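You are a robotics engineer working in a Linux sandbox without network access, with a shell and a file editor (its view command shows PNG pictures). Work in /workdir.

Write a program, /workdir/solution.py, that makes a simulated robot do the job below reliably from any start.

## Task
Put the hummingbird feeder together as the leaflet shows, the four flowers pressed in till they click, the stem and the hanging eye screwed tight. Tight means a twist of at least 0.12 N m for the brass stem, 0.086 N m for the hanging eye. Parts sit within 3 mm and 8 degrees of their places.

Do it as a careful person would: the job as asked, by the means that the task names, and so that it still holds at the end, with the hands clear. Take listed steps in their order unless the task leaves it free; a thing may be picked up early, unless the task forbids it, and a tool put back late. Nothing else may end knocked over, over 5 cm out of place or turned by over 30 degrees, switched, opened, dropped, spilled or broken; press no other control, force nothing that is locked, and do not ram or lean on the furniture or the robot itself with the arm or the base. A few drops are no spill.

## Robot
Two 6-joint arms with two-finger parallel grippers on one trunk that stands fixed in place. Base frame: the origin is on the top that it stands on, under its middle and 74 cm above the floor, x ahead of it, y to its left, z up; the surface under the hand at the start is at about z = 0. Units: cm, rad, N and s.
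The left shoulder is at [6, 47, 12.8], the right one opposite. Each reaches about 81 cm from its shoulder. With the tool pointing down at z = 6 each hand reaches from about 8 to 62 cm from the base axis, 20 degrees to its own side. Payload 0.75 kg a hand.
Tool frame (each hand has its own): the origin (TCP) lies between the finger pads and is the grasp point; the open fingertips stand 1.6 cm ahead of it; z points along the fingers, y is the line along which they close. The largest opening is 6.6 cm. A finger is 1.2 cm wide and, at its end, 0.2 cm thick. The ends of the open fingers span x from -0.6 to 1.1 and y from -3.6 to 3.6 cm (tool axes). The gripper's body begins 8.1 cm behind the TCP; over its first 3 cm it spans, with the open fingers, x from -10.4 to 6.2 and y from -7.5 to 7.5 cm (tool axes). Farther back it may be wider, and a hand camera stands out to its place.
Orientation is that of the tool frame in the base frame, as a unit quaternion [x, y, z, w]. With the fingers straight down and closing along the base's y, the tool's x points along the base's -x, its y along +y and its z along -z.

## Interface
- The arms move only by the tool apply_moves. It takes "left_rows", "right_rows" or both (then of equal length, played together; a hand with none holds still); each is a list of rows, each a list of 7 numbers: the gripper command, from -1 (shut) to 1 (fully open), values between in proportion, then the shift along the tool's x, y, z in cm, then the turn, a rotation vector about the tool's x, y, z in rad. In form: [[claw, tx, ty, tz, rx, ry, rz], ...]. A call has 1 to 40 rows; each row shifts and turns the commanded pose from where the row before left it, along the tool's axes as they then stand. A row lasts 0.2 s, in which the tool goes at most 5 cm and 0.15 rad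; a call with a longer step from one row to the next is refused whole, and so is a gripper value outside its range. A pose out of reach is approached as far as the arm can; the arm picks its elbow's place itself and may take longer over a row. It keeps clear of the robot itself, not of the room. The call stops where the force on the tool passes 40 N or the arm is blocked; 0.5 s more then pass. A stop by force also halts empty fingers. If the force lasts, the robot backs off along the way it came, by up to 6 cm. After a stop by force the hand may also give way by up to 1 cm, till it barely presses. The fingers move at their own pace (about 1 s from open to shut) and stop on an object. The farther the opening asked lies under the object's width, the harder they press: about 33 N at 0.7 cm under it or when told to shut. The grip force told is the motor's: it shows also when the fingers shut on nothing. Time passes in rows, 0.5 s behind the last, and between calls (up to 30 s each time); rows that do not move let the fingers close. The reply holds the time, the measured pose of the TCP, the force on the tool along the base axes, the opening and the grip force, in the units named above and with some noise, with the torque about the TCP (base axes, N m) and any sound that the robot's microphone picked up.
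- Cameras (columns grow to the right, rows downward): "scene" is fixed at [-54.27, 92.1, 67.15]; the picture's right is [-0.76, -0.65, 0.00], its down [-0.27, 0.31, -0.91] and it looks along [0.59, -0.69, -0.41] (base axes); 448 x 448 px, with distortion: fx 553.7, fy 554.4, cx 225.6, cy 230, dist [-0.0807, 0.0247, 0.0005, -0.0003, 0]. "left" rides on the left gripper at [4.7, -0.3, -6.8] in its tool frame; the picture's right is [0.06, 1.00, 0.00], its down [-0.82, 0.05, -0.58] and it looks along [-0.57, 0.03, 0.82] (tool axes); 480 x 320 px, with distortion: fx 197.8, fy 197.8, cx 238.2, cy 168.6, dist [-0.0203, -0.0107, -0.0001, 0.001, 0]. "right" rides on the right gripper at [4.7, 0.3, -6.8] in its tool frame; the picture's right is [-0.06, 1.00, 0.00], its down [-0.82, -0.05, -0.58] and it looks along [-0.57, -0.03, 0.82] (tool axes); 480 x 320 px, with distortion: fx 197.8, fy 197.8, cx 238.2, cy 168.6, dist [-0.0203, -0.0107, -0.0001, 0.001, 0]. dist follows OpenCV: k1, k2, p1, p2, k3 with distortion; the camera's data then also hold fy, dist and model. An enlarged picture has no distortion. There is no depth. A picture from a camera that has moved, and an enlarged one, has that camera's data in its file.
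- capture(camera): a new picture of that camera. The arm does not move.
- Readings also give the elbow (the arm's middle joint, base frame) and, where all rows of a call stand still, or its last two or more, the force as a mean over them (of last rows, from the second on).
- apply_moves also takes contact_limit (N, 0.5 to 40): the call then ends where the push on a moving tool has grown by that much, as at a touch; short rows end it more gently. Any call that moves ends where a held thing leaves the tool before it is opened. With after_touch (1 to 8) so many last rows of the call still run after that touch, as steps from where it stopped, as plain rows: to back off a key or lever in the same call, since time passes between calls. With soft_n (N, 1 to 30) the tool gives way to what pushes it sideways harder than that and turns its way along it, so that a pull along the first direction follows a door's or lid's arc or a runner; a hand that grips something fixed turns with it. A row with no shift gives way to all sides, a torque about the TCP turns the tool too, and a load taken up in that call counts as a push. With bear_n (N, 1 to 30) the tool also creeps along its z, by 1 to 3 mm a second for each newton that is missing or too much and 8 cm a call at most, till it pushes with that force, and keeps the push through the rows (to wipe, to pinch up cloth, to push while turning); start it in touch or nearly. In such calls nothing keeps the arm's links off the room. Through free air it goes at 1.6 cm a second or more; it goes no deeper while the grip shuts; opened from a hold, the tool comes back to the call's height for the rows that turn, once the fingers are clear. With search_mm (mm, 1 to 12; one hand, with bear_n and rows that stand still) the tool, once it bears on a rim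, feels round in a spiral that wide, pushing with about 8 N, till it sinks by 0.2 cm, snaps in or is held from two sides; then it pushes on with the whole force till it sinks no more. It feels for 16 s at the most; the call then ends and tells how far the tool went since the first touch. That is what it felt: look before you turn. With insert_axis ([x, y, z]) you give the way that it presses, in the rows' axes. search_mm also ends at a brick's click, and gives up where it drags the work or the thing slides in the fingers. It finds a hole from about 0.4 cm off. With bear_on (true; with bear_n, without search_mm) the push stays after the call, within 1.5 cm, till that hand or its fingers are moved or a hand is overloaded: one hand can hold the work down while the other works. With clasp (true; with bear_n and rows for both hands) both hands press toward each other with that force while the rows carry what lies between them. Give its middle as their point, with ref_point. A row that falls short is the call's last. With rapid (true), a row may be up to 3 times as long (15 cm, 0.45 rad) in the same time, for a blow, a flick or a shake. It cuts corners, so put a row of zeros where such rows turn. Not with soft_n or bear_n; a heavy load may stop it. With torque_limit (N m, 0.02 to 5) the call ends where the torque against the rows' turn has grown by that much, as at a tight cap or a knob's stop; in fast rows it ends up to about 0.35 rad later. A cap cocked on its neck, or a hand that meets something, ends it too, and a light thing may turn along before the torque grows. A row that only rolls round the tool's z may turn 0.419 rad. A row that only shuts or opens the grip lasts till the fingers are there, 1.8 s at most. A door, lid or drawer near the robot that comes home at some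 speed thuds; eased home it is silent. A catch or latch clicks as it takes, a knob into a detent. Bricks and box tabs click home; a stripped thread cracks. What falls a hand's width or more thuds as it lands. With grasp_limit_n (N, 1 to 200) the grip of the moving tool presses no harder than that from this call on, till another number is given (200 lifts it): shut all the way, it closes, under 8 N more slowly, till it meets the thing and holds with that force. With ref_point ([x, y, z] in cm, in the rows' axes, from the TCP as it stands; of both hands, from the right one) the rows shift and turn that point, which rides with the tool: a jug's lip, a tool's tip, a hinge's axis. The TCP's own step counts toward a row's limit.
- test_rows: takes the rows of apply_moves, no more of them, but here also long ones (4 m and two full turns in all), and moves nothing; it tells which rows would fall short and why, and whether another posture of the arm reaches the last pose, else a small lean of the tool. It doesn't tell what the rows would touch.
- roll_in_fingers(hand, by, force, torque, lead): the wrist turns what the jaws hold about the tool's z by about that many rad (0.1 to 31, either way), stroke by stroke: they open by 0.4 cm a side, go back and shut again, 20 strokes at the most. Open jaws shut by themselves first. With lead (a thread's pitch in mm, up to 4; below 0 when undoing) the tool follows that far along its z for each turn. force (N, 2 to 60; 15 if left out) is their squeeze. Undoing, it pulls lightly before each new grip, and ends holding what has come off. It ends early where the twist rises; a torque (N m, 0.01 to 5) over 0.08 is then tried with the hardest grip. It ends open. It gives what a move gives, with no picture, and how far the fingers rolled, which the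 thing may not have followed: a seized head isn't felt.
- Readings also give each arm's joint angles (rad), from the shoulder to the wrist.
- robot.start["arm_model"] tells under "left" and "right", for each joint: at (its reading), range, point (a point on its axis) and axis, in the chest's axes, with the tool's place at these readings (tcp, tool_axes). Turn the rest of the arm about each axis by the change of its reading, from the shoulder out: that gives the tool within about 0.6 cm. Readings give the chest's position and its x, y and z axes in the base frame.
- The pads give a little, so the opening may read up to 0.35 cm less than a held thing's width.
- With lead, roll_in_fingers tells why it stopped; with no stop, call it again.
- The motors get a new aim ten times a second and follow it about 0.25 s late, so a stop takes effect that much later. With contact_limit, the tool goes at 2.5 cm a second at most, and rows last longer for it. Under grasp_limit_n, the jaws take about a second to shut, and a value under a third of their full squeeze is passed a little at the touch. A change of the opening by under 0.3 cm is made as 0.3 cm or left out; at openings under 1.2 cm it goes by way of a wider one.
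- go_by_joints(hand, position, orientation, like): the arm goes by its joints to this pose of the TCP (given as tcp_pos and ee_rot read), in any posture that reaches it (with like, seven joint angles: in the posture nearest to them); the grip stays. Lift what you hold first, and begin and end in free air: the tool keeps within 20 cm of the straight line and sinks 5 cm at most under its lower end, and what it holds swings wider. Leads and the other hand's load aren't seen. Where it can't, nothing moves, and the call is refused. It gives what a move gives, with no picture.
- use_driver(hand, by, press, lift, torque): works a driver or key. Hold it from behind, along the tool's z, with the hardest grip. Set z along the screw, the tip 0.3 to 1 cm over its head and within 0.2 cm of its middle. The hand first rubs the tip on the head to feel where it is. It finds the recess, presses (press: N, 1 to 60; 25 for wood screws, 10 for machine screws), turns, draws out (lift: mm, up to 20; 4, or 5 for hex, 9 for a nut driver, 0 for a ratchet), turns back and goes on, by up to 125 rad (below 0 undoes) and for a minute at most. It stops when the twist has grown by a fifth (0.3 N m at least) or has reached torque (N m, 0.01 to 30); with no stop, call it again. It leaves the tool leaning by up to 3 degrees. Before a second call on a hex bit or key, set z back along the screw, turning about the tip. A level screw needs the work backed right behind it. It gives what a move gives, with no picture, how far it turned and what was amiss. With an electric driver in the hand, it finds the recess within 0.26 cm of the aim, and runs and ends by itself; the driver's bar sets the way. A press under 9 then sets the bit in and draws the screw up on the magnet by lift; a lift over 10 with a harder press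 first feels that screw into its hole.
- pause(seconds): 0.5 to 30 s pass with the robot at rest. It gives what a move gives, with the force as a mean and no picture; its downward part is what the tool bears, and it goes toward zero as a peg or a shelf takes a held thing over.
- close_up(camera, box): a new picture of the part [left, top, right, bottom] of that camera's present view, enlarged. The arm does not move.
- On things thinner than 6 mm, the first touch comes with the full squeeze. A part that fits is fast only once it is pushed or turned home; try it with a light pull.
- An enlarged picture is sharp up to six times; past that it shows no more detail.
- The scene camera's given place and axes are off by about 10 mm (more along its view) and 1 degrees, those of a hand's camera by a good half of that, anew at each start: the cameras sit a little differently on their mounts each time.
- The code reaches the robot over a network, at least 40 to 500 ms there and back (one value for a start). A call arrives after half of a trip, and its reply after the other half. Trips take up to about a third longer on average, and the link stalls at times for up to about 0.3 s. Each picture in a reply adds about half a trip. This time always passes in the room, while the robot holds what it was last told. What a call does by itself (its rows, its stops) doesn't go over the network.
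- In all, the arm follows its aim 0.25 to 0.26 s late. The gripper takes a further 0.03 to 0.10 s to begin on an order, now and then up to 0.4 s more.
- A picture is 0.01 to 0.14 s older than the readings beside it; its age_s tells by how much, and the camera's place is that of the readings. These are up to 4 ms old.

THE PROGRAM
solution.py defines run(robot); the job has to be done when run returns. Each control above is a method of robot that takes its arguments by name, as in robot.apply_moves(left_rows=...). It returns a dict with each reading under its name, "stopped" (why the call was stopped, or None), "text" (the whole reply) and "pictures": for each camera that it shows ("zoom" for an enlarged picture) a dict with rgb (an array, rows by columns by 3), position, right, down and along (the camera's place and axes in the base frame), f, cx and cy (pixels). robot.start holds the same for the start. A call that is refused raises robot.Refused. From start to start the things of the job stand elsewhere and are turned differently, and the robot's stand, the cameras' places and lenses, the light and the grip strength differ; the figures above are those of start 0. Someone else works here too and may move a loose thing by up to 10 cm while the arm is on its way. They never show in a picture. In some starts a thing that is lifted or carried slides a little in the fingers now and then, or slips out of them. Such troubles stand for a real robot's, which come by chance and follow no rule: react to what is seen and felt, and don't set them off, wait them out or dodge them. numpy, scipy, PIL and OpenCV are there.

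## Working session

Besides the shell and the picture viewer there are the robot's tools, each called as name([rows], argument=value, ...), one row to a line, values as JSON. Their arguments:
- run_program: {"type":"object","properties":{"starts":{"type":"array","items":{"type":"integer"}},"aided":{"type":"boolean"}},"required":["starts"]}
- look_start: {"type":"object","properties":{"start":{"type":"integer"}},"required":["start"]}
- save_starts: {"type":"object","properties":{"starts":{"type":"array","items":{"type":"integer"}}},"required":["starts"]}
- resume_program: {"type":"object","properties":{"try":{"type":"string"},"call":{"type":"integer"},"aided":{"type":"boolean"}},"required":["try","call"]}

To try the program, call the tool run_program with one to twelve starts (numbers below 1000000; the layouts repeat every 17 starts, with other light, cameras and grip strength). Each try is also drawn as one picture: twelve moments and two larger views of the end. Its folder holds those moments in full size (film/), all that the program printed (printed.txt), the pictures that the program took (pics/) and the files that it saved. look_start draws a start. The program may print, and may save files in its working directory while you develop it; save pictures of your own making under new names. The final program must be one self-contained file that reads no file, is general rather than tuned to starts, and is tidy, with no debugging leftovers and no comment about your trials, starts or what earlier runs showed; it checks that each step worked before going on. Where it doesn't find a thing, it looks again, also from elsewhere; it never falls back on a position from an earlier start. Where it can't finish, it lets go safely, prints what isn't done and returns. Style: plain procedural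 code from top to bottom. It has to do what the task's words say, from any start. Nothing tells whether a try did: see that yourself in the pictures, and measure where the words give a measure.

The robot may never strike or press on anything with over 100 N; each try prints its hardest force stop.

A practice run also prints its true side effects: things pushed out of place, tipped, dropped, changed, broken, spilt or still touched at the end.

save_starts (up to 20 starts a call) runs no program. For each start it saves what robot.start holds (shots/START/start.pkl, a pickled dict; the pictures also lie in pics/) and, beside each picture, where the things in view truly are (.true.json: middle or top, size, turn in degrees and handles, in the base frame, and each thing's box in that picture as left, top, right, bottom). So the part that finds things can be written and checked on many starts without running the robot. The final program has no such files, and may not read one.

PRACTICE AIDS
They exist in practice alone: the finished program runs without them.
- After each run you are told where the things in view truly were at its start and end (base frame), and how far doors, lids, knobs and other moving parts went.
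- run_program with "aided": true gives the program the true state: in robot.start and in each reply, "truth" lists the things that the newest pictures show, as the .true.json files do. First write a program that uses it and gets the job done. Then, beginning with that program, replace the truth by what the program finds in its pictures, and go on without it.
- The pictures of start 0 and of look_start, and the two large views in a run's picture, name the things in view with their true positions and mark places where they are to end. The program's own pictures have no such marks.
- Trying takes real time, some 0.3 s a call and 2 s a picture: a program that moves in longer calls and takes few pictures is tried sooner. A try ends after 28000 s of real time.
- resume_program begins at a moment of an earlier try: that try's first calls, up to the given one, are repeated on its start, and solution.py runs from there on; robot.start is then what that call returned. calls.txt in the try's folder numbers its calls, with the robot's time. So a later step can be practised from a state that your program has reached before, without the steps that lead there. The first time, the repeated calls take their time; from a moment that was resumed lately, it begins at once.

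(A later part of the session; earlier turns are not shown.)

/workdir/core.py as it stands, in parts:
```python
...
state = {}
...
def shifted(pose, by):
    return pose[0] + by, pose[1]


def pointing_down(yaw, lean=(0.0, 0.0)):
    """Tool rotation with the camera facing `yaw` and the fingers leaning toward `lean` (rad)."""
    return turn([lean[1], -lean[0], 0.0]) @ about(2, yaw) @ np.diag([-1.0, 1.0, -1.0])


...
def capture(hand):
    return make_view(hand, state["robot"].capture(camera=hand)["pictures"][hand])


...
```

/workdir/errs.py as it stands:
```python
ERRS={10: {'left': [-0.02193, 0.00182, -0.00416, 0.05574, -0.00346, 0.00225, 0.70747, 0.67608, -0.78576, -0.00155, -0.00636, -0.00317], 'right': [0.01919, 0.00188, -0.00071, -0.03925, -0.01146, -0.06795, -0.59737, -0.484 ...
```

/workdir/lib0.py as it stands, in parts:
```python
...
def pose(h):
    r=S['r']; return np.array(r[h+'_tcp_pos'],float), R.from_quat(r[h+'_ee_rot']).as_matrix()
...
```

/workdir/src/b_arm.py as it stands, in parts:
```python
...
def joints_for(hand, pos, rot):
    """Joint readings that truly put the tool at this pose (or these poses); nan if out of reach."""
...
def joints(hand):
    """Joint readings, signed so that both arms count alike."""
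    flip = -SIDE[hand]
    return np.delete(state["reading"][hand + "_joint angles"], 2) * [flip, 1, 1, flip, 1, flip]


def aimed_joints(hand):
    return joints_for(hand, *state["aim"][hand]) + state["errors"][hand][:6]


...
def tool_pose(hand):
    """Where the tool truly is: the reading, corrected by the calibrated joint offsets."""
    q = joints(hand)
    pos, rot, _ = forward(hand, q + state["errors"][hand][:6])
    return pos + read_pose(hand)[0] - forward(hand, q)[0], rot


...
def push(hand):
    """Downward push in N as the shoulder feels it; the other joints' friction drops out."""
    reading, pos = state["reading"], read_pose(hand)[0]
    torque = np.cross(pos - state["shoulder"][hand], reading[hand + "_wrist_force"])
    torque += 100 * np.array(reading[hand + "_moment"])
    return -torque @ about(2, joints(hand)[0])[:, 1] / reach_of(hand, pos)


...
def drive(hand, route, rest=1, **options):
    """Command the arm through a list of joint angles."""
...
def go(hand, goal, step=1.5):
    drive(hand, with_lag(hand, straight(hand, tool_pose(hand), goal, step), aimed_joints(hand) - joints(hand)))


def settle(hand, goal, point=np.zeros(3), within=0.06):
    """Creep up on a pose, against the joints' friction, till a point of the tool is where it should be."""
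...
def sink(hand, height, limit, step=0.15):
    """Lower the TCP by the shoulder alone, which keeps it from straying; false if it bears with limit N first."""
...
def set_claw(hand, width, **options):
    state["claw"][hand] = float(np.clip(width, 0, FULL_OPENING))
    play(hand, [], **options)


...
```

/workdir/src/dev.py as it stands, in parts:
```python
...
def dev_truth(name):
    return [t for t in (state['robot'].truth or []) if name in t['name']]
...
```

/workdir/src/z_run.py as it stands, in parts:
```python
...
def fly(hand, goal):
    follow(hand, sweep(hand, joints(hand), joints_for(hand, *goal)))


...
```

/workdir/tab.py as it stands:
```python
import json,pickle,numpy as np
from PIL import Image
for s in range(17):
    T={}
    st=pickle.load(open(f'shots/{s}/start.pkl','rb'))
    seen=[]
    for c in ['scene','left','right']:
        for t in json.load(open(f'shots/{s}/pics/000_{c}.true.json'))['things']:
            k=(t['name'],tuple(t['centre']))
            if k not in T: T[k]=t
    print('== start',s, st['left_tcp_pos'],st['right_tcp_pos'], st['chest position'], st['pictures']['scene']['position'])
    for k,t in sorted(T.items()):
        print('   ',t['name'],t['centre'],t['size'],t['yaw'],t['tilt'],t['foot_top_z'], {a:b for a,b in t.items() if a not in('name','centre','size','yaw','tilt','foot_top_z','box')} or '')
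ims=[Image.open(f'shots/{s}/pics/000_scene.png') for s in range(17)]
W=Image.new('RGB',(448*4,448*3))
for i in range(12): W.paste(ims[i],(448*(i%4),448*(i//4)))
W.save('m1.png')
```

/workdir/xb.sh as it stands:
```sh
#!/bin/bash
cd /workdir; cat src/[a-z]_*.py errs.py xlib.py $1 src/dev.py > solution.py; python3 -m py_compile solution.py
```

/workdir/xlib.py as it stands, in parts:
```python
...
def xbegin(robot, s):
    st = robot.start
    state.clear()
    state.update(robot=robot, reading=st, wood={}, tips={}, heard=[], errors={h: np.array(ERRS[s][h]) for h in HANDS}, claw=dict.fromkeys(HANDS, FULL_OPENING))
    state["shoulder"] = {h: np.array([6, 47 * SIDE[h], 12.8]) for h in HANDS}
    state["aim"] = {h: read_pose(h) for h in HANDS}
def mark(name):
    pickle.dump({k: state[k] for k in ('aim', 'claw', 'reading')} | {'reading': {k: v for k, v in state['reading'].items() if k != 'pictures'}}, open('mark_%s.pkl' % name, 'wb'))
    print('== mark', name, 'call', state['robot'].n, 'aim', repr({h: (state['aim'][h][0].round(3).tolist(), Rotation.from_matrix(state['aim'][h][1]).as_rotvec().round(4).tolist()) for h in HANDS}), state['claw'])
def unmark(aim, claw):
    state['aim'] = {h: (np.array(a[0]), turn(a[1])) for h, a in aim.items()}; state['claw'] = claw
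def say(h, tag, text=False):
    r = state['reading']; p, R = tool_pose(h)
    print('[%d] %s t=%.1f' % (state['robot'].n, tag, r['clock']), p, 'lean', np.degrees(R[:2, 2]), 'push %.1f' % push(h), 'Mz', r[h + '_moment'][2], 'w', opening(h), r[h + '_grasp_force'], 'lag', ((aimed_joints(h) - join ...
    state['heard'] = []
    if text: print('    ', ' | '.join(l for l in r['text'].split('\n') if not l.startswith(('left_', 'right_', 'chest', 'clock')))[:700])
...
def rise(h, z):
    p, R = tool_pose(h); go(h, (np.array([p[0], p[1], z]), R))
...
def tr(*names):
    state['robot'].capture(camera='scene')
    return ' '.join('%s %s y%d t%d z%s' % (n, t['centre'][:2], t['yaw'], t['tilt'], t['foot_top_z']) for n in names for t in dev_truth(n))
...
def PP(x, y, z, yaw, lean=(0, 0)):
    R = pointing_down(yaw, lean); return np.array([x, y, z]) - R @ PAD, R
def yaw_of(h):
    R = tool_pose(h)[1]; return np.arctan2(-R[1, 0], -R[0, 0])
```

```bash
cd /workdir && cat x2.py x8.py x10.py; cat common.py mont.py; ls shots | head -30; ls shots/8 shots/8/pics; python3 tab.py | head -60
```

```text
def pick_flower(h, x, y, yaw):
    fly(h, P(x, y, 18, yaw)); set_claw(h, 4.4)
    go(h, P(x, y, 6, yaw)); settle(h, P(x, y, 6, yaw)); snap(h)
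    go(h, P(x, y, 2.9, yaw)); settle(h, P(x, y, 2.9, yaw)); say(h, 'settled')
    set_claw(h, 0, grasp_limit_n=25); say(h, 'shut'); snap(h)
    rise(h, 18); say(h, 'lifted'); snap(h, 'flower')
def hole(k):
    c = dev_truth('cover')[0]; a = np.radians(c['yaw'] + 90 * k)
    return c['centre'][0] + 4.7 * np.cos(a), c['centre'][1] + 4.7 * np.sin(a)
def run(robot):
    xbegin(robot, 8)
    unmark({'left': ([37.262, 35.665, 23.053], [0.0523, 3.1288, -0.0136]), 'right': ([37.39, -35.402, 23.042], [0.0728, 3.1234, 0.0217])}, {'left': 5.5, 'right': 4.0})
    h = 'right'
    pick_flower(h, 39.1, -9.7, 0.2)
    x, y = hole(0); yaw = 0.9
    fly(h, P(x, y, 18, yaw)); go(h, P(x, y, 7, yaw)); settle(h, P(x, y, 7, yaw)); say(h, 'over'); snap(h, 'flower', 'cover')
    for i in range(12):
        r = play(h, [shifted(state['aim'][h], [0, 0, -0.3])]); say(h, 'down', 'click' in r['text'])
        if 'click' in r['text']: break
    snap(h, 'flower', 'cover'); say(h, 'x', 1)
    set_claw(h, 4.4); rise(h, 18); snap(h, 'flower', 'cover')
    mark('f1')
    pick_flower(h, 37.7, -15.6, -0.6)
    x, y = hole(1); x += 0.3
    fly(h, P(x, y, 18, yaw)); go(h, P(x, y, 6.6, yaw)); settle(h, P(x, y, 6.6, yaw)); say(h, 'over'); snap(h, 'flower', 'cover')
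    play(h, [], rest=3, bear_n=25, search_mm=5); say(h, 'searched', 1); snap(h, 'flower', 'cover')
    set_claw(h, 4.4); rise(h, 18); snap(h, 'flower', 'cover')
    mark('f2')
def run(robot):
    xbegin(robot, 8)
    unmark({'left': ([37.262, 35.665, 23.053], [0.0523, 3.1288, -0.0136]), 'right': ([20.165, -3.043, 16.8], [-1.2943, 2.8565, 0.0596])}, {'left': 5.5, 'right': 4.4})
    h = 'right'; yaw = 0.9; x, y = 29.3, -16.5
    rise(h, 19); say(h, 'rose'); fly(h, PP(x, y, 18, yaw)); say(h, 'flown'); set_claw(h, 3.6)
    go(h, PP(x, y, 8.6, yaw)); say(h, 'went'); settle(h, PP(x, y, 8.6, yaw)); say(h, 'settled')
    set_claw(h, 0, grasp_limit_n=200); say(h, 'shut'); zg = tool_pose(h)[0][2] - 1.6
    rise(h, 15); say(h, 'lifted'); print(tr('stem', 'block'))
    x, y = dev_truth('dish')[0]['centre'][:2]
    yaw = 3.7
    fly(h, PP(x, y, 16, yaw)); go(h, PP(x, y, zg + 6.3, yaw)); settle(h, PP(x, y, zg + 6.3, yaw), PAD + [0, 0, zg]); say(h, 'over'); print(tr('stem', 'dish'))
    print(sink(h, zg + 5.1, 12)); say(h, 'sunk'); print(tr('stem', 'dish'))
    for i in range(11):
        stop = roll(h, 4.6, 0.14, PAD, torque_limit=0.14); say(h, 'stroke'); print('     ', tr('stem', 'dish', 'cover'))
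        if stop: break
        if i == 5: mark('near')
        set_claw(h, 2.8); roll(h, -2.35 - joints(h)[5]); print('     ', tr('stem', 'dish'))
        x, y = dev_truth('stem')[0]['centre'][:2]
        settle(h, PP(x, y, 12.0, yaw_of(h)), PAD, within=0.12); say(h, 'settled')
        set_claw(h, 0); sink(h, 0, 14, 0.3); say(h, 'pressed')
    mark('tight')
def run(robot):
    xbegin(robot, 8)
    unmark({'left': ([37.262, 35.665, 23.053], [0.0523, 3.1288, -0.0136]), 'right': ([16.109, 1.857, 10.262], [3.0132, 0.8832, -0.0332])}, {'left': 5.5, 'right': 0.0})
    h = 'right'; say(h, 'start'); print(tr('stem', 'dish'))
    set_claw(h, 3.0); rise(h, 19.5); fly(h, PP(17, 1, 19.5, 1.35)); say(h, 'up')
    p, R = state['aim'][h]
    state['reading'] = robot.go_by_joints(hand=h, position=p.tolist(), orientation=Rotation.from_matrix(R).as_quat().tolist()); say(h, 'resync', 1)
    for z in (14.0, 12.6, 10.6):
        tr('stem'); x, y = dev_truth('stem')[0]['centre'][:2]
        go(h, PP(x, y, z + 0.5, 1.35)); settle(h, PP(x, y, z, 1.35), PAD, within=0.1); say(h, 'settled')
        set_claw(h, 0); sink(h, 0, 8, 0.3); say(h, 'touch')
        for i in range(3):
            dz(h, -0.5); say(h, 'slide')
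        play(h, [], rest=10); say(h, 'rest')
        dz(h, 1.0); set_claw(h, 3.0)
import pickle,cv2,numpy as np
np.set_printoptions(precision=2, suppress=True, linewidth=170)
def load(f):
    D=pickle.load(open(f,'rb'))
    for L in D['log']:
        if L['pic']['rgb'].ndim<3: L['pic']['rgb']=cv2.imdecode(L['pic']['rgb'],1)
    return D
def grid(ims,cols,out='m1.png'):
    H=max(i.shape[0] for i in ims);W=max(i.shape[1] for i in ims)
    ims=[np.pad(i if i.ndim==3 else np.dstack([i]*3),((0,H-i.shape[0]),(0,W-i.shape[1]),(0,0))) for i in ims]
    ims+= [np.zeros_like(ims[0])]*(-len(ims)%cols)
    cv2.imwrite(out,np.vstack([np.hstack(ims[i:i+cols]) for i in range(0,len(ims),cols)])[...,::-1])
import sys,glob
from PIL import Image, ImageDraw
def mont(files,out,cols=4,w=None):
    ims=[Image.open(f).convert('RGB') for f in files]
    if w: ims=[i.resize((w,int(i.height*w/i.width)),Image.LANCZOS) for i in ims]
    W=max(i.width for i in ims);H=max(i.height for i in ims)
    rows=(len(ims)+cols-1)//cols
    M=Image.new('RGB',(W*cols,H*rows))
    for k,i in enumerate(ims):
        ImageDraw.Draw(i).text((3,3),files[k].split('/')[-1],fill=(255,0,255))
        M.paste(i,(W*(k%cols),H*(k//cols)))
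    M.save(out)
if __name__=='__main__':
    mont(sys.argv[4:],sys.argv[1],int(sys.argv[2]),int(sys.argv[3]) or None)
0
1
10
11
12
13
14
15
16
2
3
4
5
6
7
8
9
shots/8:
pics
start.pkl

shots/8/pics:
000_left.json
000_left.png
000_left.true.json
000_right.json
000_right.png
000_right.true.json
000_scene.json
000_scene.png
000_scene.true.json
== start 0 [35.2, 4.29, 21.32] [35.44, -22.27, 23.76] [-0.01, 0.01, 12.8] [-54.27  92.1   67.15]
    ant moat [14.0, 7.8, 1.0] [5.5, 5.5, 2.0] -138.0 0 [0.0, 2.0] 
    brass stem [29.3, -11.5, 7.3] [2.8, 2.8, 11.4] 90.0 0 [1.6, 13.0] 
    feeder cover [31.5, 34.2, 1.4] [19.4, 19.4, 2.7] -57.0 0 [0.0, 2.7] 
    feeder flower [13.5, -4.1, 1.1] [2.9, 2.9, 2.2] -121.0 0 [0.0, 2.2] 
    feeder flower [30.0, -29.6, 1.1] [2.9, 2.9, 2.2] 136.0 180 [0.0, 2.2] 
    feeder flower [35.8, -8.6, 1.1] [2.9, 2.9, 2.2] 147.0 0 [0.0, 2.2] 
    feeder flower [38.1, -19.8, 1.1] [2.9, 2.9, 2.2] -6.0 0 [0.0, 2.2] 
    feeder leaflet [62.8, 7.6, 13.3] [42.0, 19.3, 26.5] -89.0 0 [0.0, 26.5] 
    hanging eye [18.0, -27.6, 0.7] [3.1, 2.0, 4.3] -154.0 104 [-1.0, 2.4] 
    nectar dish [32.3, 7.9, 3.0] [14.1, 14.1, 5.9] 132.0 0 [0.0, 5.9] 
    small drying block [26.5, -15.5, 1.3] [21.0, 10.0, 2.6] -90.0 0 [0.0, 2.6] 
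== start 1 [39.58, 46.97, 20.46] [29.56, -29.57, 32.35] [-0.0, -0.0, 12.82] [-53.43 101.62  63.25]
    ant moat [39.9, -22.1, 1.0] [5.5, 5.5, 2.0] -90.0 0 [0.0, 2.0] 
    brass stem [29.4, -30.5, 7.3] [2.8, 2.8, 11.4] 97.0 0 [1.6, 13.0] 
    feeder cover [23.4, 26.4, 1.4] [19.4, 19.4, 2.7] 143.0 0 [0.0, 2.7] 
    feeder flower [39.6, -38.4, 1.1] [2.9, 2.9, 2.2] -109.0 0 [0.0, 2.2] 
    feeder flower [41.9, -15.5, 1.1] [2.9, 2.9, 2.2] -153.0 0 [0.0, 2.2] 
    feeder flower [49.8, -28.4, 1.1] [2.9, 2.9, 2.2] -20.0 0 [0.0, 2.2] 
    hanging eye [39.8, -9.4, 0.7] [3.1, 2.0, 4.3] -58.0 104 [-1.0, 2.4] 
    nectar dish [22.9, -6.8, 3.0] [14.1, 14.1, 5.9] 40.0 0 [0.0, 5.9] 
    small drying block [27.1, -34.9, 1.3] [21.0, 10.0, 2.6] -83.0 0 [0.0, 2.6] 
== start 2 [28.89, 2.73, 25.75] [30.46, -28.78, 31.67] [-0.0, -0.0, 12.81] [-32.54  61.87  41.92]
    ant moat [44.0, -4.3, 1.0] [5.5, 5.5, 2.0] 80.0 0 [0.0, 2.0] 
    brass stem [29.8, -21.4, 7.3] [2.8, 2.8, 11.4] 93.0 0 [1.6, 13.0] 
    feeder cover [27.5, 26.9, 1.4] [19.4, 19.4, 2.7] 140.0 0 [0.0, 2.7] 
    feeder flower [11.8, -18.2, 1.1] [2.9, 2.9, 2.2] 129.0 0 [0.0, 2.2] 
    feeder flower [25.2, -41.4, 1.1] [2.9, 2.9, 2.2] 120.0 0 [0.0, 2.2] 
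    feeder flower [30.6, -10.1, 1.1] [2.9, 2.9, 2.2] -125.0 180 [0.0, 2.2] 
    feeder flower [48.7, -17.4, 1.1] [2.9, 2.9, 2.2] -152.0 0 [0.0, 2.2] 
    feeder leaflet [62.4, -5.8, 13.3] [42.0, 19.3, 26.5] -90.0 0 [0.0, 26.5] 
    hanging eye [34.4, -31.0, 0.7] [3.1, 2.0, 4.3] -144.0 104 [-1.0, 2.4] 
    nectar dish [27.5, 2.5, 3.0] [14.1, 14.1, 5.9] -81.0 0 [0.0, 5.9] 
    small drying block [27.2, -25.6, 1.3] [21.0, 10.0, 2.6] -87.0 0 [0.0, 2.6] 
== start 3 [39.66, 46.98, 28.94] [33.23, -44.78, 29.42] [-0.0, 0.01, 12.81] [-35.01 110.35  66.74]
    ant moat [9.2, -27.4, 1.0] [5.5, 5.5, 2.0] -17.0 0 [0.0, 2.0] 
    brass stem [30.5, -17.4, 7.3] [2.8, 2.8, 11.4] 87.0 0 [1.6, 13.0] 
    feeder cover [23.2, 34.6, 1.4] [19.4, 19.4, 2.7] -171.0 0 [0.0, 2.7] 
    feeder flower [10.0, -7.8, 1.1] [2.9, 2.9, 2.2] -168.0 0 [0.0, 2.2] 
    feeder flower [16.0, -15.4, 1.1] [2.9, 2.9, 2.2] 33.0 0 [0.0, 2.2] 
    feeder flower [17.9, -28.0, 1.1] [2.9, 2.9, 2.2] 112.0 0 [0.0, 2.2] 
    feeder flower [21.1, -37.4, 1.1] [2.9, 2.9, 2.2] 41.0 0 [0.0, 2.2] 
    feeder leaflet [60.2, 13.3, 13.3] [42.0, 19.3, 26.5] -87.0 0 [0.0, 26.5] 
    hanging eye [37.1, -22.7, 0.7] [3.1, 2.0, 4.3] -11.0 104 [-1.0, 2.4] 
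    nectar dish [23.5, 5.5, 3.0] [14.1, 14.1, 5.9] -93.0 0 [0.0, 5.9] 
    small drying block [27.5, -21.2, 1.3] [21.0, 10.0, 2.6] -93.0 0 [0.0, 2.6] 
== start 4 [29.06, 0.86, 21.33] [31.33, -31.59, 30.02] [0.01, 0.01, 12.8] [-82.09 172.46  92.32]
    ant moat [40.7, -23.2, 1.0] [5.5, 5.5, 2.0] 21.0 0 [0.0, 2.0] 
    brass stem [29.3, -16.5, 7.3] [2.8, 2.8, 11.4] 90.0 0 [1.6, 13.0] 
    feeder cover [23.8, 30.0, 1.4] [19.4, 19.4, 2.7] -24.0 0 [0.0, 2.7] 
    feeder flower [7.7, 3.3, 1.1] [2.9, 2.9, 2.2] 65.0 0 [0.0, 2.2] 
    feeder flower [12.0, -19.7, 1.1] [2.9, 2.9, 2.2] -59.0 0 [0.0, 2.2] 
    feeder flower [21.3, 2.7, 1.1] [2.9, 2.9, 2.2] 32.0 0 [0.0, 2.2] 
    feeder flower [30.7, -37.3, 1.1] [2.9, 2.9, 2.2] -75.0 0 [0.0, 2.2] 
    feeder leaflet [60.0, -0.6, 13.3] [42.0, 19.3, 26.5] -96.0 0 [0.0, 26.5] 
    hanging eye [17.5, -16.3, 0.7] [3.1, 2.0, 4.3] -5.0 104 [-1.0, 2.4] 
    nectar dish [33.5, 3.1, 3.0] [14.1, 14.1, 5.9] -95.0 0 [0.0, 5.9] 
    small drying block [26.5, -20.5, 1.3] [21.0, 10.0, 2.6] -90.0 0 [0.0, 2.6] 
== start 5 [28.99, 1.41, 21.42] [41.88, -41.51, 26.57] [-0.01, -0.0, 12.8] [-79.53  80.74  39.93]
    ant moat [42.6, 6.0, 1.0] [5.5, 5.5, 2.0] 175.0 0 [0.0, 2.0] 
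```

View /workdir/start0/pics/000_scene.png

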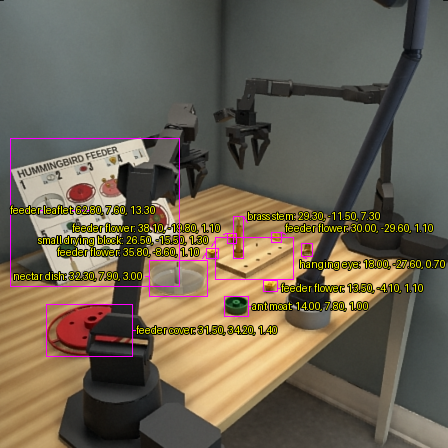

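```bash
cd /workdir && ls runs/019_start8 runs/021_start8; cat runs/019_start8/printed.txt | tail -50; tail -20 runs/019_start8/calls.txt; cat runs/021_start8/printed.txt | tail -30
```

```text
runs/019_start8:
calls.txt
film
film.png
log.pkl
mark_near.pkl
mark_tight.pkl
pics
printed.txt
solution.py

runs/021_start8:
calls.txt
film
film.png
log.pkl
pics
printed.txt
solution.py
[51] settled t=248.6 [16.84 -0.22 11.89] lean [-0.19 -0.22] push -4.9 Mz -0.04 w 2.8 0.0 lag [ -6 -47  12  16 -14  -9] []
[56] pressed t=253.5 [16.91 -0.07 11.9 ] lean [0.04 0.25] push 15.5 Mz -0.02 w 1.32 24.6 lag [-6 17 14 18 -7 -9] []
[57] stroke t=262.9 [17.26  0.07 11.6 ] lean [-0.2  -0.28] push 18.0 Mz 0.07 w 1.32 24.6 lag [ -9   3  27  16 -16  -3] []
      stem [17.2, 0.3] y-166 t0 z[5.2, 16.6] dish [17.2, 0.3] y26 t0 z[0.0, 5.9] cover [17.2, 0.3] y-41 t0 z[2.1, 4.8]
      stem [17.2, 0.3] y-166 t0 z[5.2, 16.6] dish [17.2, 0.3] y26 t0 z[0.0, 5.9]
[63] settled t=269.4 [16.93  0.1  12.08] lean [-0.17  0.13] push -6.5 Mz 0.0 w 2.83 0.0 lag [ -7 -42  -2  15  -5 -10] []
[71] pressed t=277.4 [16.99  0.3  12.12] lean [-0.18  0.07] push 14.6 Mz -0.01 w 1.3 25.0 lag [ -5  25  14  15 -14  -8] []
[72] stroke t=285.2 [17.41  0.52 11.44] lean [-0.41 -0.4 ] push 17.8 Mz 0.05 w 1.32 25.4 lag [ -7   5  27  13 -15  -8] []
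      stem [17.3, 0.7] y-58 t0 z[5.1, 16.5] dish [17.3, 0.7] y26 t0 z[0.0, 5.9] cover [17.3, 0.8] y-41 t0 z[2.1, 4.8]
      stem [17.3, 0.7] y-58 t0 z[5.1, 16.5] dish [17.3, 0.7] y26 t0 z[0.0, 5.9]
[78] settled t=291.7 [17.02  0.55 12.15] lean [0.23 0.09] push -1.4 Mz 0.02 w 2.83 0.1 lag [ -3 -43  11  18 -14 -10] []
[84] pressed t=298.1 [17.01  0.68 12.14] lean [0.32 0.48] push 15.9 Mz 0.0 w 1.3 24.8 lag [ -4  22  15  18 -10 -10] []
[85] stroke t=305.5 [17.39  0.82 11.73] lean [0.   0.09] push 18.4 Mz 0.08 w 1.3 24.9 lag [ -5   6  26  14 -13 -11] []
      stem [17.3, 1.1] y39 t0 z[5.1, 16.5] dish [17.3, 1.0] y25 t0 z[0.0, 5.9] cover [17.3, 1.1] y-41 t0 z[2.1, 4.8]
      stem [17.3, 1.0] y39 t0 z[5.1, 16.5] dish [17.3, 1.0] y25 t0 z[0.0, 5.9]
[92] settled t=313.2 [16.89  0.79 12.05] lean [0.1  0.01] push -6.9 Mz 0.06 w 2.8 0.1 lag [ -8 -42  -3  21  -1  -7] []
[102] pressed t=323.2 [16.98  1.06 11.69] lean [-0.27 -0.56] push 18.0 Mz -0.02 w 1.32 25.2 lag [ -6  22  23  17 -15 -16] []
[103] stroke t=332.2 [17.47  1.24 10.97] lean [-0.47 -1.15] push 17.5 Mz 0.08 w 1.32 24.9 lag [ -5   2  32  16 -15  -5] []
      stem [17.3, 1.5] y143 t0 z[5.0, 16.4] dish [17.3, 1.5] y25 t0 z[0.0, 5.9] cover [17.4, 1.5] y-42 t0 z[2.1, 4.8]
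== mark near call 104 aim {'left': ([37.262, 35.665, 23.053], [0.0523, 3.1288, -0.0136]), 'right': ([16.888, 1.429, 9.816], [-1.3785, -2.7998, 0.0385])} {'left': 5.5, 'right': 0.0}
      stem [17.3, 1.5] y143 t0 z[5.0, 16.4] dish [17.3, 1.5] y25 t0 z[0.0, 5.9]
[110] settled t=339.9 [17.04  1.37 11.9 ] lean [-0.04 -0.08] push 0.1 Mz 0.02 w 2.83 0.0 lag [ -7  -8  18  17  -8 -14] []
[117] pressed t=347.1 [17.05  1.45 11.77] lean [-0.13 -0.47] push 18.9 Mz 0.01 w 1.3 25.0 lag [ -7  21  30  17 -18 -14] []
[118] stroke t=354.5 [17.5  1.5 11. ] lean [-0.36 -0.95] push 13.2 Mz 0.05 w 1.32 25.2 lag [ -6   3  34  14 -13 -12] []
      stem [17.3, 1.7] y-108 t0 z[4.9, 16.3] dish [17.3, 1.7] y25 t0 z[0.0, 5.9] cover [17.4, 1.8] y-42 t0 z[2.1, 4.8]
      stem [17.3, 1.7] y-108 t0 z[4.9, 16.3] dish [17.3, 1.7] y25 t0 z[0.0, 5.9]
[124] settled t=361.4 [17.1   1.56 12.14] lean [0.1  0.53] push -0.6 Mz 0.05 w 2.83 0.1 lag [ -4 -49  17  16  -5 -12] []
[133] pressed t=370.4 [17.15  1.66 11.68] lean [ 0.13 -0.35] push 14.2 Mz 0.0 w 1.3 25.7 lag [ -6  21  33  20 -17 -21] []
[134] stroke t=377.8 [17.53  1.79 10.71] lean [-0.52 -1.62] push 14.4 Mz 0.06 w 1.32 24.6 lag [ -6  -9  49  14 -27 -15] []
      stem [17.4, 2.0] y0 t0 z[4.8, 16.2] dish [17.4, 2.0] y25 t0 z[0.0, 5.9] cover [17.4, 2.0] y-42 t0 z[2.1, 4.8]
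      stem [17.4, 2.0] y0 t0 z[4.9, 16.3] dish [17.4, 2.0] y25 t0 z[0.0, 5.9]
[140] settled t=384.2 [17.06  1.86 12.06] lean [-0.05 -0.14] push -5.6 Mz 0.01 w 2.83 0.1 lag [ -7 -57  28  18 -18 -22] []
[146] pressed t=390.2 [17.07  2.   12.08] lean [0.14 0.17] push 16.4 Mz -0.02 w 1.3 24.9 lag [ -9  21  33  20 -16 -22] []
[147] stroke t=399.6 [17.56  2.12 10.98] lean [-0.36 -0.71] push 16.4 Mz 0.05 w 1.32 24.9 lag [ -7  -6  42  14 -15 -18] []
      stem [17.3, 2.4] y172 t0 z[4.8, 16.2] dish [17.3, 2.4] y23 t0 z[0.0, 5.9] cover [17.4, 2.5] y-43 t0 z[2.1, 4.8]
      stem [17.3, 2.4] y172 t0 z[4.8, 16.2] dish [17.3, 2.4] y23 t0 z[0.0, 5.9]
[153] settled t=406.1 [17.06  2.16 12.15] lean [0.28 0.32] push -3.6 Mz 0.05 w 2.83 0.1 lag [ -7 -51  19  19  -9 -21] []
[159] pressed t=412.3 [17.06  2.32 12.11] lean [0.27 0.26] push 15.9 Mz -0.01 w 1.32 24.8 lag [ -7  15  32  19 -16 -21] []
[160] stroke t=425.7 [17.34  2.48 10.52] lean [-0.36 -1.48] push 11.2 Mz 0.14 w 1.32 25.2 lag [-10 -26  47  15 -22 -21] []
      stem [16.9, 3.0] y157 t0 z[4.8, 16.2] dish [16.9, 3.0] y10 t0 z[0.0, 5.9] cover [16.9, 3.1] y-57 t0 z[2.1, 4.8]
      stem [17.1, 1.6] y161 t0 z[4.8, 16.2] dish [17.1, 1.6] y14 t0 z[0.0, 5.9]
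[166] settled t=432.2 [16.86  1.33 11.98] lean [0.22 0.04] push 0.4 Mz 0.02 w 2.83 0.0 lag [-10 -54  31  23 -13 -31] []
[172] pressed t=438.3 [16.74  1.37 11.97] lean [-0.2  -0.28] push 15.8 Mz -0.02 w 1.3 24.7 lag [-10  17  36  17 -20 -29] []
[173] stroke t=450.9 [17.11  1.49 10.24] lean [-0.6  -1.77] push 12.3 Mz 0.13 w 1.32 24.9 lag [-12 -20  41  16 -14 -23] []
      stem [16.7, 2.0] y141 t0 z[4.8, 16.2] dish [16.7, 2.0] y-7 t0 z[0.0, 5.9] cover [16.8, 2.0] y-73 t0 z[2.1, 4.8]
      stem [16.7, 1.8] y141 t0 z[4.8, 16.2] dish [16.7, 1.8] y-6 t0 z[0.0, 5.9]
[179] settled t=457.5 [16.53  1.52 11.85] lean [ 0.3  -0.39] push -5.8 Mz -0.03 w 2.83 0.1 lag [ -8 -56  25  18 -15 -30] []
[184] pressed t=462.5 [16.48  1.68 11.92] lean [ 0.1  -0.52] push 16.6 Mz 0.0 w 1.3 24.8 lag [ -8   8  41  15 -26 -30] []
== mark tight call 184 aim {'left': ([37.262, 35.665, 23.053], [0.0523, 3.1288, -0.0136]), 'right': ([16.109, 1.857, 10.262], [3.0132, 0.8832, -0.0332])} {'left': 5.5, 'right': 0.0}
real 386 cpu 2
321 431.2 s apply_moves
322 432.2 s apply_moves
323 433.4 s apply_moves
324 434.4 s apply_moves
325 435.4 s apply_moves
326 436.4 s apply_moves
327 437.3 s apply_moves
328 438.3 s apply_moves
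329 450.9 s apply_moves
330 451.0 s capture
331 452.1 s apply_moves
332 455.4 s apply_moves
333 455.4 s capture
334 456.5 s apply_moves
335 457.5 s apply_moves
336 458.5 s apply_moves
337 459.5 s apply_moves
338 460.5 s apply_moves
339 461.5 s apply_moves
340 462.5 s apply_moves
[0] start t=462.5 [16.48  1.68 11.9 ] lean [ 0.1  -0.52] push 16.4 Mz 0.0 w 1.3 25.0 lag [ -8   8  41  15 -26 -30] []
stem [16.7, 1.9] y141 t0 z[4.8, 16.2] dish [16.7, 1.9] y-6 t0 z[0.0, 5.9]
[4] up t=472.4 [16.76  1.86 19.33] lean [ 0.96 -0.59] push -4.5 Mz 0.06 w 3.0 0.0 lag [-15 -62  45  19 -21 -28] []
[5] resync t=473.3 [17.03  1.34 18.68] lean [-0.12 -0.94] push 2.9 Mz -0.04 w 3.0 0.1 lag [ -1 -48   2   2  -2   0] []
     
[11] settled t=478.8 [16.69  2.31 14.01] lean [0.12 0.12] push -7.2 Mz -0.04 w 3.0 0.1 lag [ -4 -51  -3   1  -4  -6] []
[15] touch t=482.8 [16.84  2.39 14.01] lean [ 0.09 -0.05] push 8.9 Mz 0.02 w 1.32 25.4 lag [ -2   5   5   1 -10   3] []
[16] slide t=483.8 [16.88  2.46 13.78] lean [0.18 0.4 ] push 17.4 Mz -0.03 w 1.32 24.8 lag [ -2   6  11   1 -10   3] []
[17] slide t=484.8 [16.88  2.58 13.38] lean [0.24 0.68] push 17.7 Mz -0.04 w 1.32 25.4 lag [-2  8 11  1 -7  2] []
[18] slide t=485.8 [16.91  2.63 13.06] lean [0.31 0.96] push 18.4 Mz -0.06 w 1.32 25.2 lag [-2 10 13  1 -6  3] []
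[19] rest t=488.4 [16.91  2.65 13.04] lean [0.32 1.01] push 16.2 Mz -0.02 w 1.32 25.0 lag [ 0 11 11  1 -4  3] []
[24] settled t=492.7 [16.72  2.02 12.53] lean [-0.04 -0.08] push 3.3 Mz -0.01 w 3.02 0.0 lag [  0 -51  12   2 -11   0] []
[26] touch t=494.7 [16.73  2.05 12.52] lean [-0.11  0.11] push 9.9 Mz -0.01 w 1.32 25.3 lag [ 0 -2  6  0 -4  2] []
[27] slide t=495.7 [16.76  2.09 12.42] lean [-0.    0.61] push 17.3 Mz 0.0 w 1.32 24.6 lag [ 0  5  9  0 -5  2] []
[28] slide t=496.7 [16.76  2.11 12.11] lean [0.05 0.84] push 18.3 Mz -0.02 w 1.32 25.3 lag [ 0  8 10  0 -5  2] []
[29] slide t=497.7 [16.75  2.17 11.86] lean [0.11 1.12] push 18.7 Mz -0.01 w 1.32 25.5 lag [ 0 11 14  0 -7  2] []
[30] rest t=500.3 [16.75  2.18 11.83] lean [0.1  1.06] push 17.2 Mz -0.01 w 1.32 25.0 lag [ 0 11 12  0 -6  2] []
[34] settled t=503.6 [16.73  1.97 10.78] lean [-0.09 -0.31] push 1.6 Mz 0.02 w 3.02 0.1 lag [  0 -42   1   2  -4   1] []
[36] touch t=505.7 [16.73  2.01 10.77] lean [-0.04 -0.08] push 10.9 Mz -0.01 w 1.32 25.5 lag [ 0 -2 -1  2  0  1] []
[37] slide t=506.7 [16.73  2.01 10.77] lean [-0.03 -0.03] push 12.8 Mz -0.04 w 1.32 25.6 lag [  0   1  11   2 -14   1] []
[38] slide t=507.7 [16.76  2.1  10.47] lean [0.05 0.31] push 17.6 Mz -0.01 w 1.32 25.2 lag [  0   4  12   2 -12   1] []
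[39] slide t=508.7 [16.78  2.15 10.21] lean [0.11 0.59] push 18.6 Mz 0.0 w 1.32 25.5 lag [  0   8  12   2 -11   0] []
[40] rest t=511.3 [16.78  2.16 10.19] lean [0.13 0.7 ] push 16.1 Mz 0.04 w 1.32 24.7 lag [ 0  8 12  2 -9  0] []
real 54 cpu 1
```

```bash
cd /workdir && python3 tab.py | tail -n +60 | cut -c1-110 | grep -v leaflet | awk '/^==/{print $1,$2,$3;next}{print}' | sed 's/\[[0-9. ,]*\] \(-\?[0-9.]* [0-9]*\) /\1 /; s/feeder //; s/small drying //' | paste -sd' ' | sed 's/== /\n/g; s/  */ /g'
```

```text
 ant moat [42.6, 6.0, 1.0] 175.0 0 [0.0, 2.0] brass stem [29.3, -16.5, 7.3] 90.0 0 [1.6, 13.0] cover [19.2, 28.9, 1.4] -88.0 0 [0.0, 2.7] flower [4.7, -18.8, 1.1] 24.0 0 [0.0, 2.2] flower [37.1, -16.7, 1.1] 137.0 0 [0.0, 2.2] flower [37.4, -9.3, 1.1] 28.0 0 [0.0, 2.2] hanging eye [28.3, -33.8, 0.7] 65.0 104 [-1.0, 2.4] nectar dish [21.1, 3.8, 3.0] 73.0 0 [0.0, 5.9] block [26.5, -20.5, 1.3] -90.0 0 [0.0, 2.6] 
start 6 ant moat [36.9, -24.2, 1.0] 144.0 0 [0.0, 2.0] brass stem [29.3, -16.5, 7.3] 90.0 0 [1.6, 13.0] cover [31.2, 31.6, 1.4] 5.0 0 [0.0, 2.7] flower [10.5, -15.4, 1.1] 0.0 0 [0.0, 2.2] flower [16.7, -11.2, 1.1] -28.0 0 [0.0, 2.2] flower [39.3, 2.9, 1.1] -11.0 0 [0.0, 2.2] flower [40.0, -12.2, 1.1] 125.0 0 [0.0, 2.2] hanging eye [25.1, -19.7, 2.3] 88.0 105 [0.8, 3.8] nectar dish [18.4, 4.9, 3.0] -67.0 0 [0.0, 5.9] block [26.5, -20.5, 1.3] -90.0 0 [0.0, 2.6] 
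start 7 ant moat [16.9, 10.3, 1.0] 93.0 0 [0.0, 2.0] brass stem [22.9, -14.4, 7.3] 87.0 0 [1.6, 13.0] cover [22.1, 27.9, 1.4] 68.0 0 [0.0, 2.7] flower [20.9, -30.4, 0.9] 145.0 53 [-1.4, 3.2] flower [37.9, -27.2, 1.1] 32.0 0 [0.0, 2.2] flower [38.9, -20.2, 1.1] 134.0 0 [0.0, 2.2] flower [42.0, 15.7, 1.1] -138.0 0 [0.0, 2.2] hanging eye [38.3, -16.3, 0.7] -1.0 105 [-0.8, 2.2] nectar dish [29.7, 6.0, 3.0] -85.0 0 [0.0, 5.9] block [19.9, -18.3, 1.3] -93.0 0 [0.0, 2.6] 
start 8 ant moat [42.6, 10.6, 1.0] -81.0 0 [0.0, 2.0] brass stem [29.3, -16.5, 7.3] 90.0 0 [1.6, 13.0] cover [26.5, 31.3, 1.4] 6.0 0 [0.0, 2.7] flower [17.1, -33.9, 1.1] 50.0 0 [0.0, 2.2] flower [36.9, 4.2, 1.1] -101.0 0 [0.0, 2.2] flower [37.7, -15.6, 1.1] -121.0 0 [0.0, 2.2] flower [39.1, -9.7, 1.1] 122.0 0 [0.0, 2.2] hanging eye [16.4, -23.4, 0.7] 126.0 104 [-1.0, 2.4] nectar dish [22.5, 2.6, 3.0] 28.0 0 [0.0, 5.9] block [26.5, -20.5, 1.3] -90.0 0 [0.0, 2.6] 
start 9 ant moat [46.0, -3.7, 1.0] 138.0 0 [0.0, 2.0] brass stem [36.6, -5.5, 7.3] 94.0 0 [1.6, 13.0] cover [36.7, 40.1, 1.4] 27.0 0 [0.0, 2.7] flower [7.0, -25.6, 1.1] -179.0 0 [0.0, 2.2] flower [21.5, 0.6, 1.1] -36.0 0 [0.0, 2.2] flower [24.7, -25.8, 1.1] -126.0 0 [0.0, 2.2] flower [44.1, 5.1, 1.1] -169.0 0 [0.0, 2.2] hanging eye [18.7, -19.2, 0.7] 73.0 104 [-1.0, 2.4] nectar dish [31.7, 15.4, 3.0] -10.0 0 [0.0, 5.9] block [34.1, -9.7, 1.3] -86.0 0 [0.0, 2.6] 
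start 10 ant moat [43.1, 6.4, 1.0] 172.0 0 [0.0, 2.0] brass stem [31.1, -15.7, 7.3] 95.0 0 [1.6, 13.0] cover [31.3, 41.4, 1.4] -100.0 0 [0.0, 2.7] flower [13.8, -19.8, 1.1] -19.0 0 [0.0, 2.2] flower [26.2, -4.5, 1.1] -30.0 0 [0.0, 2.2] flower [35.3, -3.6, 1.1] -101.0 0 [0.0, 2.2] flower [44.3, -10.6, 1.1] -151.0 0 [0.0, 2.2] hanging eye [15.2, -0.8, 0.7] 180.0 104 [-1.0, 2.4] nectar dish [28.5, 10.6, 3.0] 154.0 0 [0.0, 5.9] block [28.7, -20.0, 1.3] -85.0 0 [0.0, 2.6] 
start 11 ant moat [27.7, 17.2, 1.0] -164.0 0 [0.0, 2.0] brass stem [26.2, -13.1, 7.3] 94.0 0 [1.6, 13.0] cover [31.2, 39.2, 1.4] -97.0 0 [0.0, 2.7] flower [11.2, -19.3, 1.1] 74.0 0 [0.0, 2.2] flower [30.9, -1.1, 1.1] 76.0 0 [0.0, 2.2] flower [32.6, -21.2, 1.1] 167.0 180 [0.0, 2.2] flower [41.4, -7.5, 1.1] -51.0 0 [0.0, 2.2] hanging eye [20.0, -25.1, 2.3] -175.0 105 [0.8, 3.8] nectar dish [14.1, 6.0, 3.0] -6.0 0 [0.0, 5.9] block [23.7, -17.3, 1.3] -86.0 0 [0.0, 2.6] 
start 12 ant moat [42.1, -25.8, 1.0] 107.0 0 [0.0, 2.0] brass stem [27.4, -13.2, 7.3] 96.0 0 [1.6, 13.0] cover [27.3, 30.4, 1.4] -157.0 0 [0.0, 2.7] flower [18.6, 3.7, 1.1] 42.0 0 [0.0, 2.2] flower [23.3, 14.5, 1.1] 86.0 0 [0.0, 2.2] flower [26.6, 1.7, 1.1] -38.0 0 [0.0, 2.2] flower [38.6, -11.4, 1.1] 92.0 0 [0.0, 2.2] hanging eye [13.6, -14.9, 0.7] -54.0 104 [-1.0, 2.4] nectar dish [39.2, 6.8, 3.0] -109.0 0 [0.0, 5.9] block [25.0, -17.4, 1.3] -84.0 0 [0.0, 2.6] 
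start 13 ant moat [3.1, -23.6, 1.0] 74.0 0 [0.0, 2.0] brass stem [29.3, -26.5, 7.3] 90.0 0 [1.6, 13.0] cover [16.9, 19.9, 1.4] -4.0 0 [0.0, 2.7] flower [18.4, -15.2, 1.1] 68.0 0 [0.0, 2.2] flower [31.7, -15.6, 1.1] -121.0 0 [0.0, 2.2] flower [37.9, -17.0, 1.1] -67.0 0 [0.0, 2.2] flower [43.4, -20.9, 1.1] -13.0 0 [0.0, 2.2] hanging eye [34.7, -41.2, 0.7] -50.0 104 [-1.0, 2.4] nectar dish [31.1, -3.4, 3.0] -98.0 0 [0.0, 5.9] block [26.5, -30.5, 1.3] -90.0 0 [0.0, 2.6] 
start 14 ant moat [40.7, -12.8, 1.0] 109.0 0 [0.0, 2.0] brass stem [25.1, -11.3, 7.3] 88.0 0 [1.6, 13.0] cover [26.9, 34.7, 1.4] 40.0 0 [0.0, 2.7] flower [2.5, -23.5, 1.1] 142.0 0 [0.0, 2.2] flower [5.5, -17.0, 1.1] -92.0 0 [0.0, 2.2] flower [22.0, -2.4, 1.3] -162.0 84 [-0.6, 3.2] flower [34.5, -23.5, 1.1] -4.0 0 [0.0, 2.2] hanging eye [27.3, -4.2, 1.1] 53.0 87 [-0.8, 3.0] nectar dish [27.0, 7.7, 3.0] -91.0 0 [0.0, 5.9] block [22.2, -15.2, 1.3] -92.0 0 [0.0, 2.6] 
start 15 ant moat [45.0, -20.5, 1.0] 124.0 0 [0.0, 2.0] brass stem [29.3, -16.5, 7.3] 90.0 0 [1.6, 13.0] cover [24.5, 30.3, 1.4] 146.0 0 [0.0, 2.7] flower [7.1, -18.1, 1.1] -81.0 0 [0.0, 2.2] flower [10.5, -5.1, 1.1] -167.0 0 [0.0, 2.2] flower [33.0, -5.9, 1.1] 166.0 0 [0.0, 2.2] flower [45.1, -1.4, 1.1] -83.0 0 [0.0, 2.2] hanging eye [18.9, 6.6, 0.7] 105.0 105 [-0.8, 2.2] nectar dish [32.2, 6.5, 3.0] -84.0 0 [0.0, 5.9] block [26.5, -20.5, 1.3] -90.0 0 [0.0, 2.6] 
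start 16 ant moat [22.2, -17.4, 1.0] 43.0 0 [0.0, 2.0] brass stem [13.8, -19.4, 7.3] 92.0 0 [1.6, 13.0] cover [4.1, 24.2, 1.4] -131.0 0 [0.0, 2.7] flower [-6.7, -25.4, 1.1] -41.0 0 [0.0, 2.2] flower [25.0, -33.5, 1.1] 69.0 0 [0.0, 2.2] flower [25.6, -38.9, 1.1] -37.0 0 [0.0, 2.2] flower [26.9, 7.9, 1.1] 102.0 0 [0.0, 2.2] hanging eye [-0.7, -22.5, 0.7] -25.0 104 [-1.0, 2.4] nectar dish [15.6, -2.3, 3.0] -94.0 0 [0.0, 5.9] block [11.1, -23.5, 1.3] -88.0 0 [0.0, 2.6] 
```

```bash
cd /workdir && cat >> xlib.py <<'EOF'
def resync(h):
    p, R = state['aim'][h]
    state['reading'] = state['robot'].go_by_joints(hand=h, position=p.tolist(), orientation=Rotation.from_matrix(R).as_quat().tolist())
LOW = np.array([0.85, 0, 1.55])
def TP(at, yaw, tilt, point=LOW):
    R = pointing_down(yaw, tilt * np.array([np.cos(yaw), np.sin(yaw)])); return np.array(at, float) - R @ point, R
def back(pose, d):
    return pose[0] - d * pose[1][:, 2], pose[1]
def mom(h):
    return np.array(state['reading'][h + '_moment']), np.array(state['reading'][h + '_wrist_force'])
EOF
cat > x11.py <<'EOF'
def run(robot):
    xbegin(robot, 8)
    unmark({'left': ([37.262, 35.665, 23.053], [0.0523, 3.1288, -0.0136]), 'right': ([16.109, 1.857, 10.262], [3.0132, 0.8832, -0.0332])}, {'left': 5.5, 'right': 0.0})
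    h = 'right'
    set_claw(h, 4.6); rise(h, 19.5); fly(h, PP(19, -8, 20, 1.35)); resync(h); print(tr('stem', 'dish', 'cover'))
    x, y = dev_truth('stem')[0]['centre'][:2]; cy = np.radians(dev_truth('cover')[0]['yaw'])
    angs = cy + np.pi / 4 + np.arange(4) * np.pi / 2
    a = max(angs, key=lambda a: np.cos(a - 1.8))
    l = 'left'; set_claw(l, 0)
    spot = np.array([x + 5.8 * np.cos(a), y + 5.8 * np.sin(a), 3.15])
    g = TP(spot + [0, 0, 0.6], -1.34, 0.85)
    fly(l, shifted(g, [0, 3, 10])); go(l, g); settle(l, g, LOW, 0.15); say(l, 'over cover')
    sink(l, 0, 15, 0.25); say(l, 'pressing'); print(tr('stem', 'dish', 'cover')); robot.capture(camera=l)
    w, T = 1.355, 0.68
    at = [x, y, 5.3]
    g = TP(at, w + 0.4, T)
    fly(h, back(g, 12)); go(h, back(g, 3)); robot.capture(camera=h); go(h, g); settle(h, g, LOW); say(h, 'at foot'); robot.capture(camera=h)
    mark('foot')
    set_claw(h, 0, grasp_limit_n=200); say(h, 'shut'); print(tr('stem', 'dish', 'cover')); robot.capture(camera=h)
    lag = aimed_joints(h) - joints(h)
    for d in np.arange(0.3, -0.45, -0.1):
        drive(h, [joints_for(h, *TP(at, w + d + e, T)) + lag for e in (0.05, 0)], rest=2); say(h, 'orbit %.1f yaw %.2f' % (d, yaw_of(h))); print('    ', mom(h), tr('stem', 'dish', 'cover'), 'left push %.1f' % push(l))
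    robot.capture(camera=h)
    set_claw(h, 4.6); go(h, back(tool_pose(h), 12)); print(tr('stem', 'dish', 'cover'))
    mark('tightened')
EOF
./xb.sh x11.py
```

```text
(no output)
```

resume_program(try="019_start8", call=340, aided=true)

```text
start 8: the program ran to its end; ended at 526 s after 50 calls; force stops 0; side effects: hf cover is still touched; picture: runs/022_start8/film.png
truly, at the start (base frame, cm): nectar dish middle [22.5, 2.6, 3.0], turned 28.0 degrees; feeder cover middle [26.5, 31.3, 1.4], turned 6.0 degrees; ant moat middle [42.6, 10.6, 1.0], turned -81.0 degrees; feeder flower middle [37.7, -15.6, 1.1], turned -121.0 degrees; feeder flower middle [39.1, -9.7, 1.1], turned 122.0 degrees; feeder flower middle [36.9, 4.2, 1.1], turned -101.0 degrees; feeder flower middle [17.1, -33.9, 1.1], turned 50.0 degrees; brass stem middle [29.3, -16.5, 7.3], turned 90.0 degrees; hanging eye middle [16.4, -23.4, 0.7], turned 126.0 degrees; feeder leaflet middle [61.5, 12.7, 13.3], turned -90.0 degrees; small drying block middle [26.5, -20.5, 1.3], turned -90.0 degrees
truly, at the end (base frame, cm): nectar dish middle [16.3, 1.3, 3.0], turned -11.0 degrees; feeder cover middle [16.3, 1.3, 3.5], turned -78.0 degrees; ant moat middle [42.6, 10.6, 1.0], turned -81.0 degrees; feeder flower middle [37.7, -15.6, 1.1], turned -121.0 degrees; feeder flower middle [17.3, -3.3, 3.4], turned 121.0 degrees; feeder flower middle [36.9, 4.2, 1.1], turned -101.0 degrees; brass stem middle [16.3, 1.4, 10.5], turned 126.0 degrees; small drying block middle [26.5, -20.5, 1.3], turned -90.0 degrees; feeder leaflet middle [61.5, 12.7, 13.3], turned -90.0 degrees
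 [ 0.64 36.33] push 3.6 Mz 0.02 w 2.7 24.7 lag [ -1 -19   5   5   4  -3] []
     (array([-0.2 ,  0.07,  0.02]), array([3.7, 9.6, 2.9])) stem [16.7, 1.7] y139 t0 z[4.8, 16.2] dish [16.7, 1.7] y-9 t0 z[0.0, 5.9] cover [16.8, 1.7] y-75 t0 z[2.1, 4.8] left push 15.9
[35] orbit 0.1 yaw 1.45 t=514.0 [16.81  1.98  6.89] lean [ 4.1  36.13] push 1.9 Mz 0.04 w 2.62 25.1 lag [  3 -22   8 -10   4  14] []
     (array([-0.19,  0.19,  0.04]), array([ 5.6, 13.6,  0.7])) stem [16.7, 1.7] y139 t0 z[4.8, 16.2] dish [16.7, 1.7] y-9 t0 z[0.0, 5.9] cover [16.8, 1.7] y-75 t0 z[2.1, 4.8] left push 16.8
[37] orbit -0.0 yaw 1.35 t=515.6 [16.79  1.93  6.85] lean [ 7.3  35.27] push 1.3 Mz 0.0 w 2.58 24.9 lag [  6 -24  11 -26  -3  30] []
     (array([0.08, 0.03, 0.  ]), array([ 2.6, 10.5, -0.1])) stem [16.7, 1.7] y139 t0 z[4.8, 16.2] dish [16.7, 1.7] y-9 t0 z[0.0, 5.9] cover [16.8, 1.7] y-75 t0 z[2.1, 4.8] left push 15.3
[39] orbit -0.1 yaw 1.25 t=517.1 [16.71  1.87  6.86] lean [10.8  34.26] push 1.6 Mz 0.1 w 2.55 25.5 lag [  3 -21   9 -14  -2  20] []
     (array([0.42, 0.07, 0.1 ]), array([3.2, 6.9, 0. ])) stem [16.7, 1.7] y139 t0 z[4.8, 16.2] dish [16.7, 1.7] y-9 t0 z[0.0, 5.9] cover [16.7, 1.7] y-75 t0 z[2.1, 4.8] left push 16.7
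[41] orbit -0.2 yaw 1.16 t=518.6 [16.53  1.69  6.88] lean [13.92 33.06] push 0.9 Mz 0.22 w 2.55 24.6 lag [  3 -15  -2 -11   7  22] []
     (array([0.49, 0.11, 0.22]), array([ 2.4, -1.2,  0.1])) stem [16.6, 1.6] y138 t0 z[4.8, 16.2] dish [16.6, 1.6] y-9 t0 z[0.0, 5.9] cover [16.6, 1.6] y-76 t0 z[2.1, 4.8] left push 15.7
[43] orbit -0.3 yaw 1.05 t=520.2 [16.33  1.47  6.86] lean [17.09 31.13] push -0.4 Mz 0.24 w 2.55 25.3 lag [  0 -10  -4 -16  -2  18] []
     (array([0.43, 0.2 , 0.24]), array([ 0.1, -9.4, -0.1])) stem [16.4, 1.4] y132 t0 z[4.8, 16.2] dish [16.3, 1.4] y-11 t0 z[0.0, 6.0] cover [16.4, 1.4] y-77 t0 z[2.1, 4.9] left push 16.2
[45] orbit -0.4 yaw 0.96 t=521.7 [16.25  1.46  6.85] lean [20.01 29.56] push 0.2 Mz 0.29 w 2.55 25.1 lag [  0  -6 -10  -1   8   6] []
     (array([0.19, 0.18, 0.29]), array([-0.1, -8.2,  0.8])) stem [16.3, 1.4] y126 t0 z[4.8, 16.2] dish [16.3, 1.3] y-11 t0 z[0.0, 5.9] cover [16.3, 1.3] y-78 t0 z[2.1, 4.8] left push 15.8
stem [16.3, 1.4] y126 t0 z[4.8, 16.2] dish [16.3, 1.3] y-11 t0 z[0.0, 5.9] cover [16.3, 1.3] y-78 t0 z[2.1, 4.9]
== mark tightened call 50 aim {'left': ([18.711, 8.307, 2.327], [1.5576, 1.9237, -0.6281]), 'right': ([11.405, -4.091, 17.845], [-1.094, 2.2523, 0.5043])} {'left': 0.0, 'right': 4.6}
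real 126 cpu 1
```

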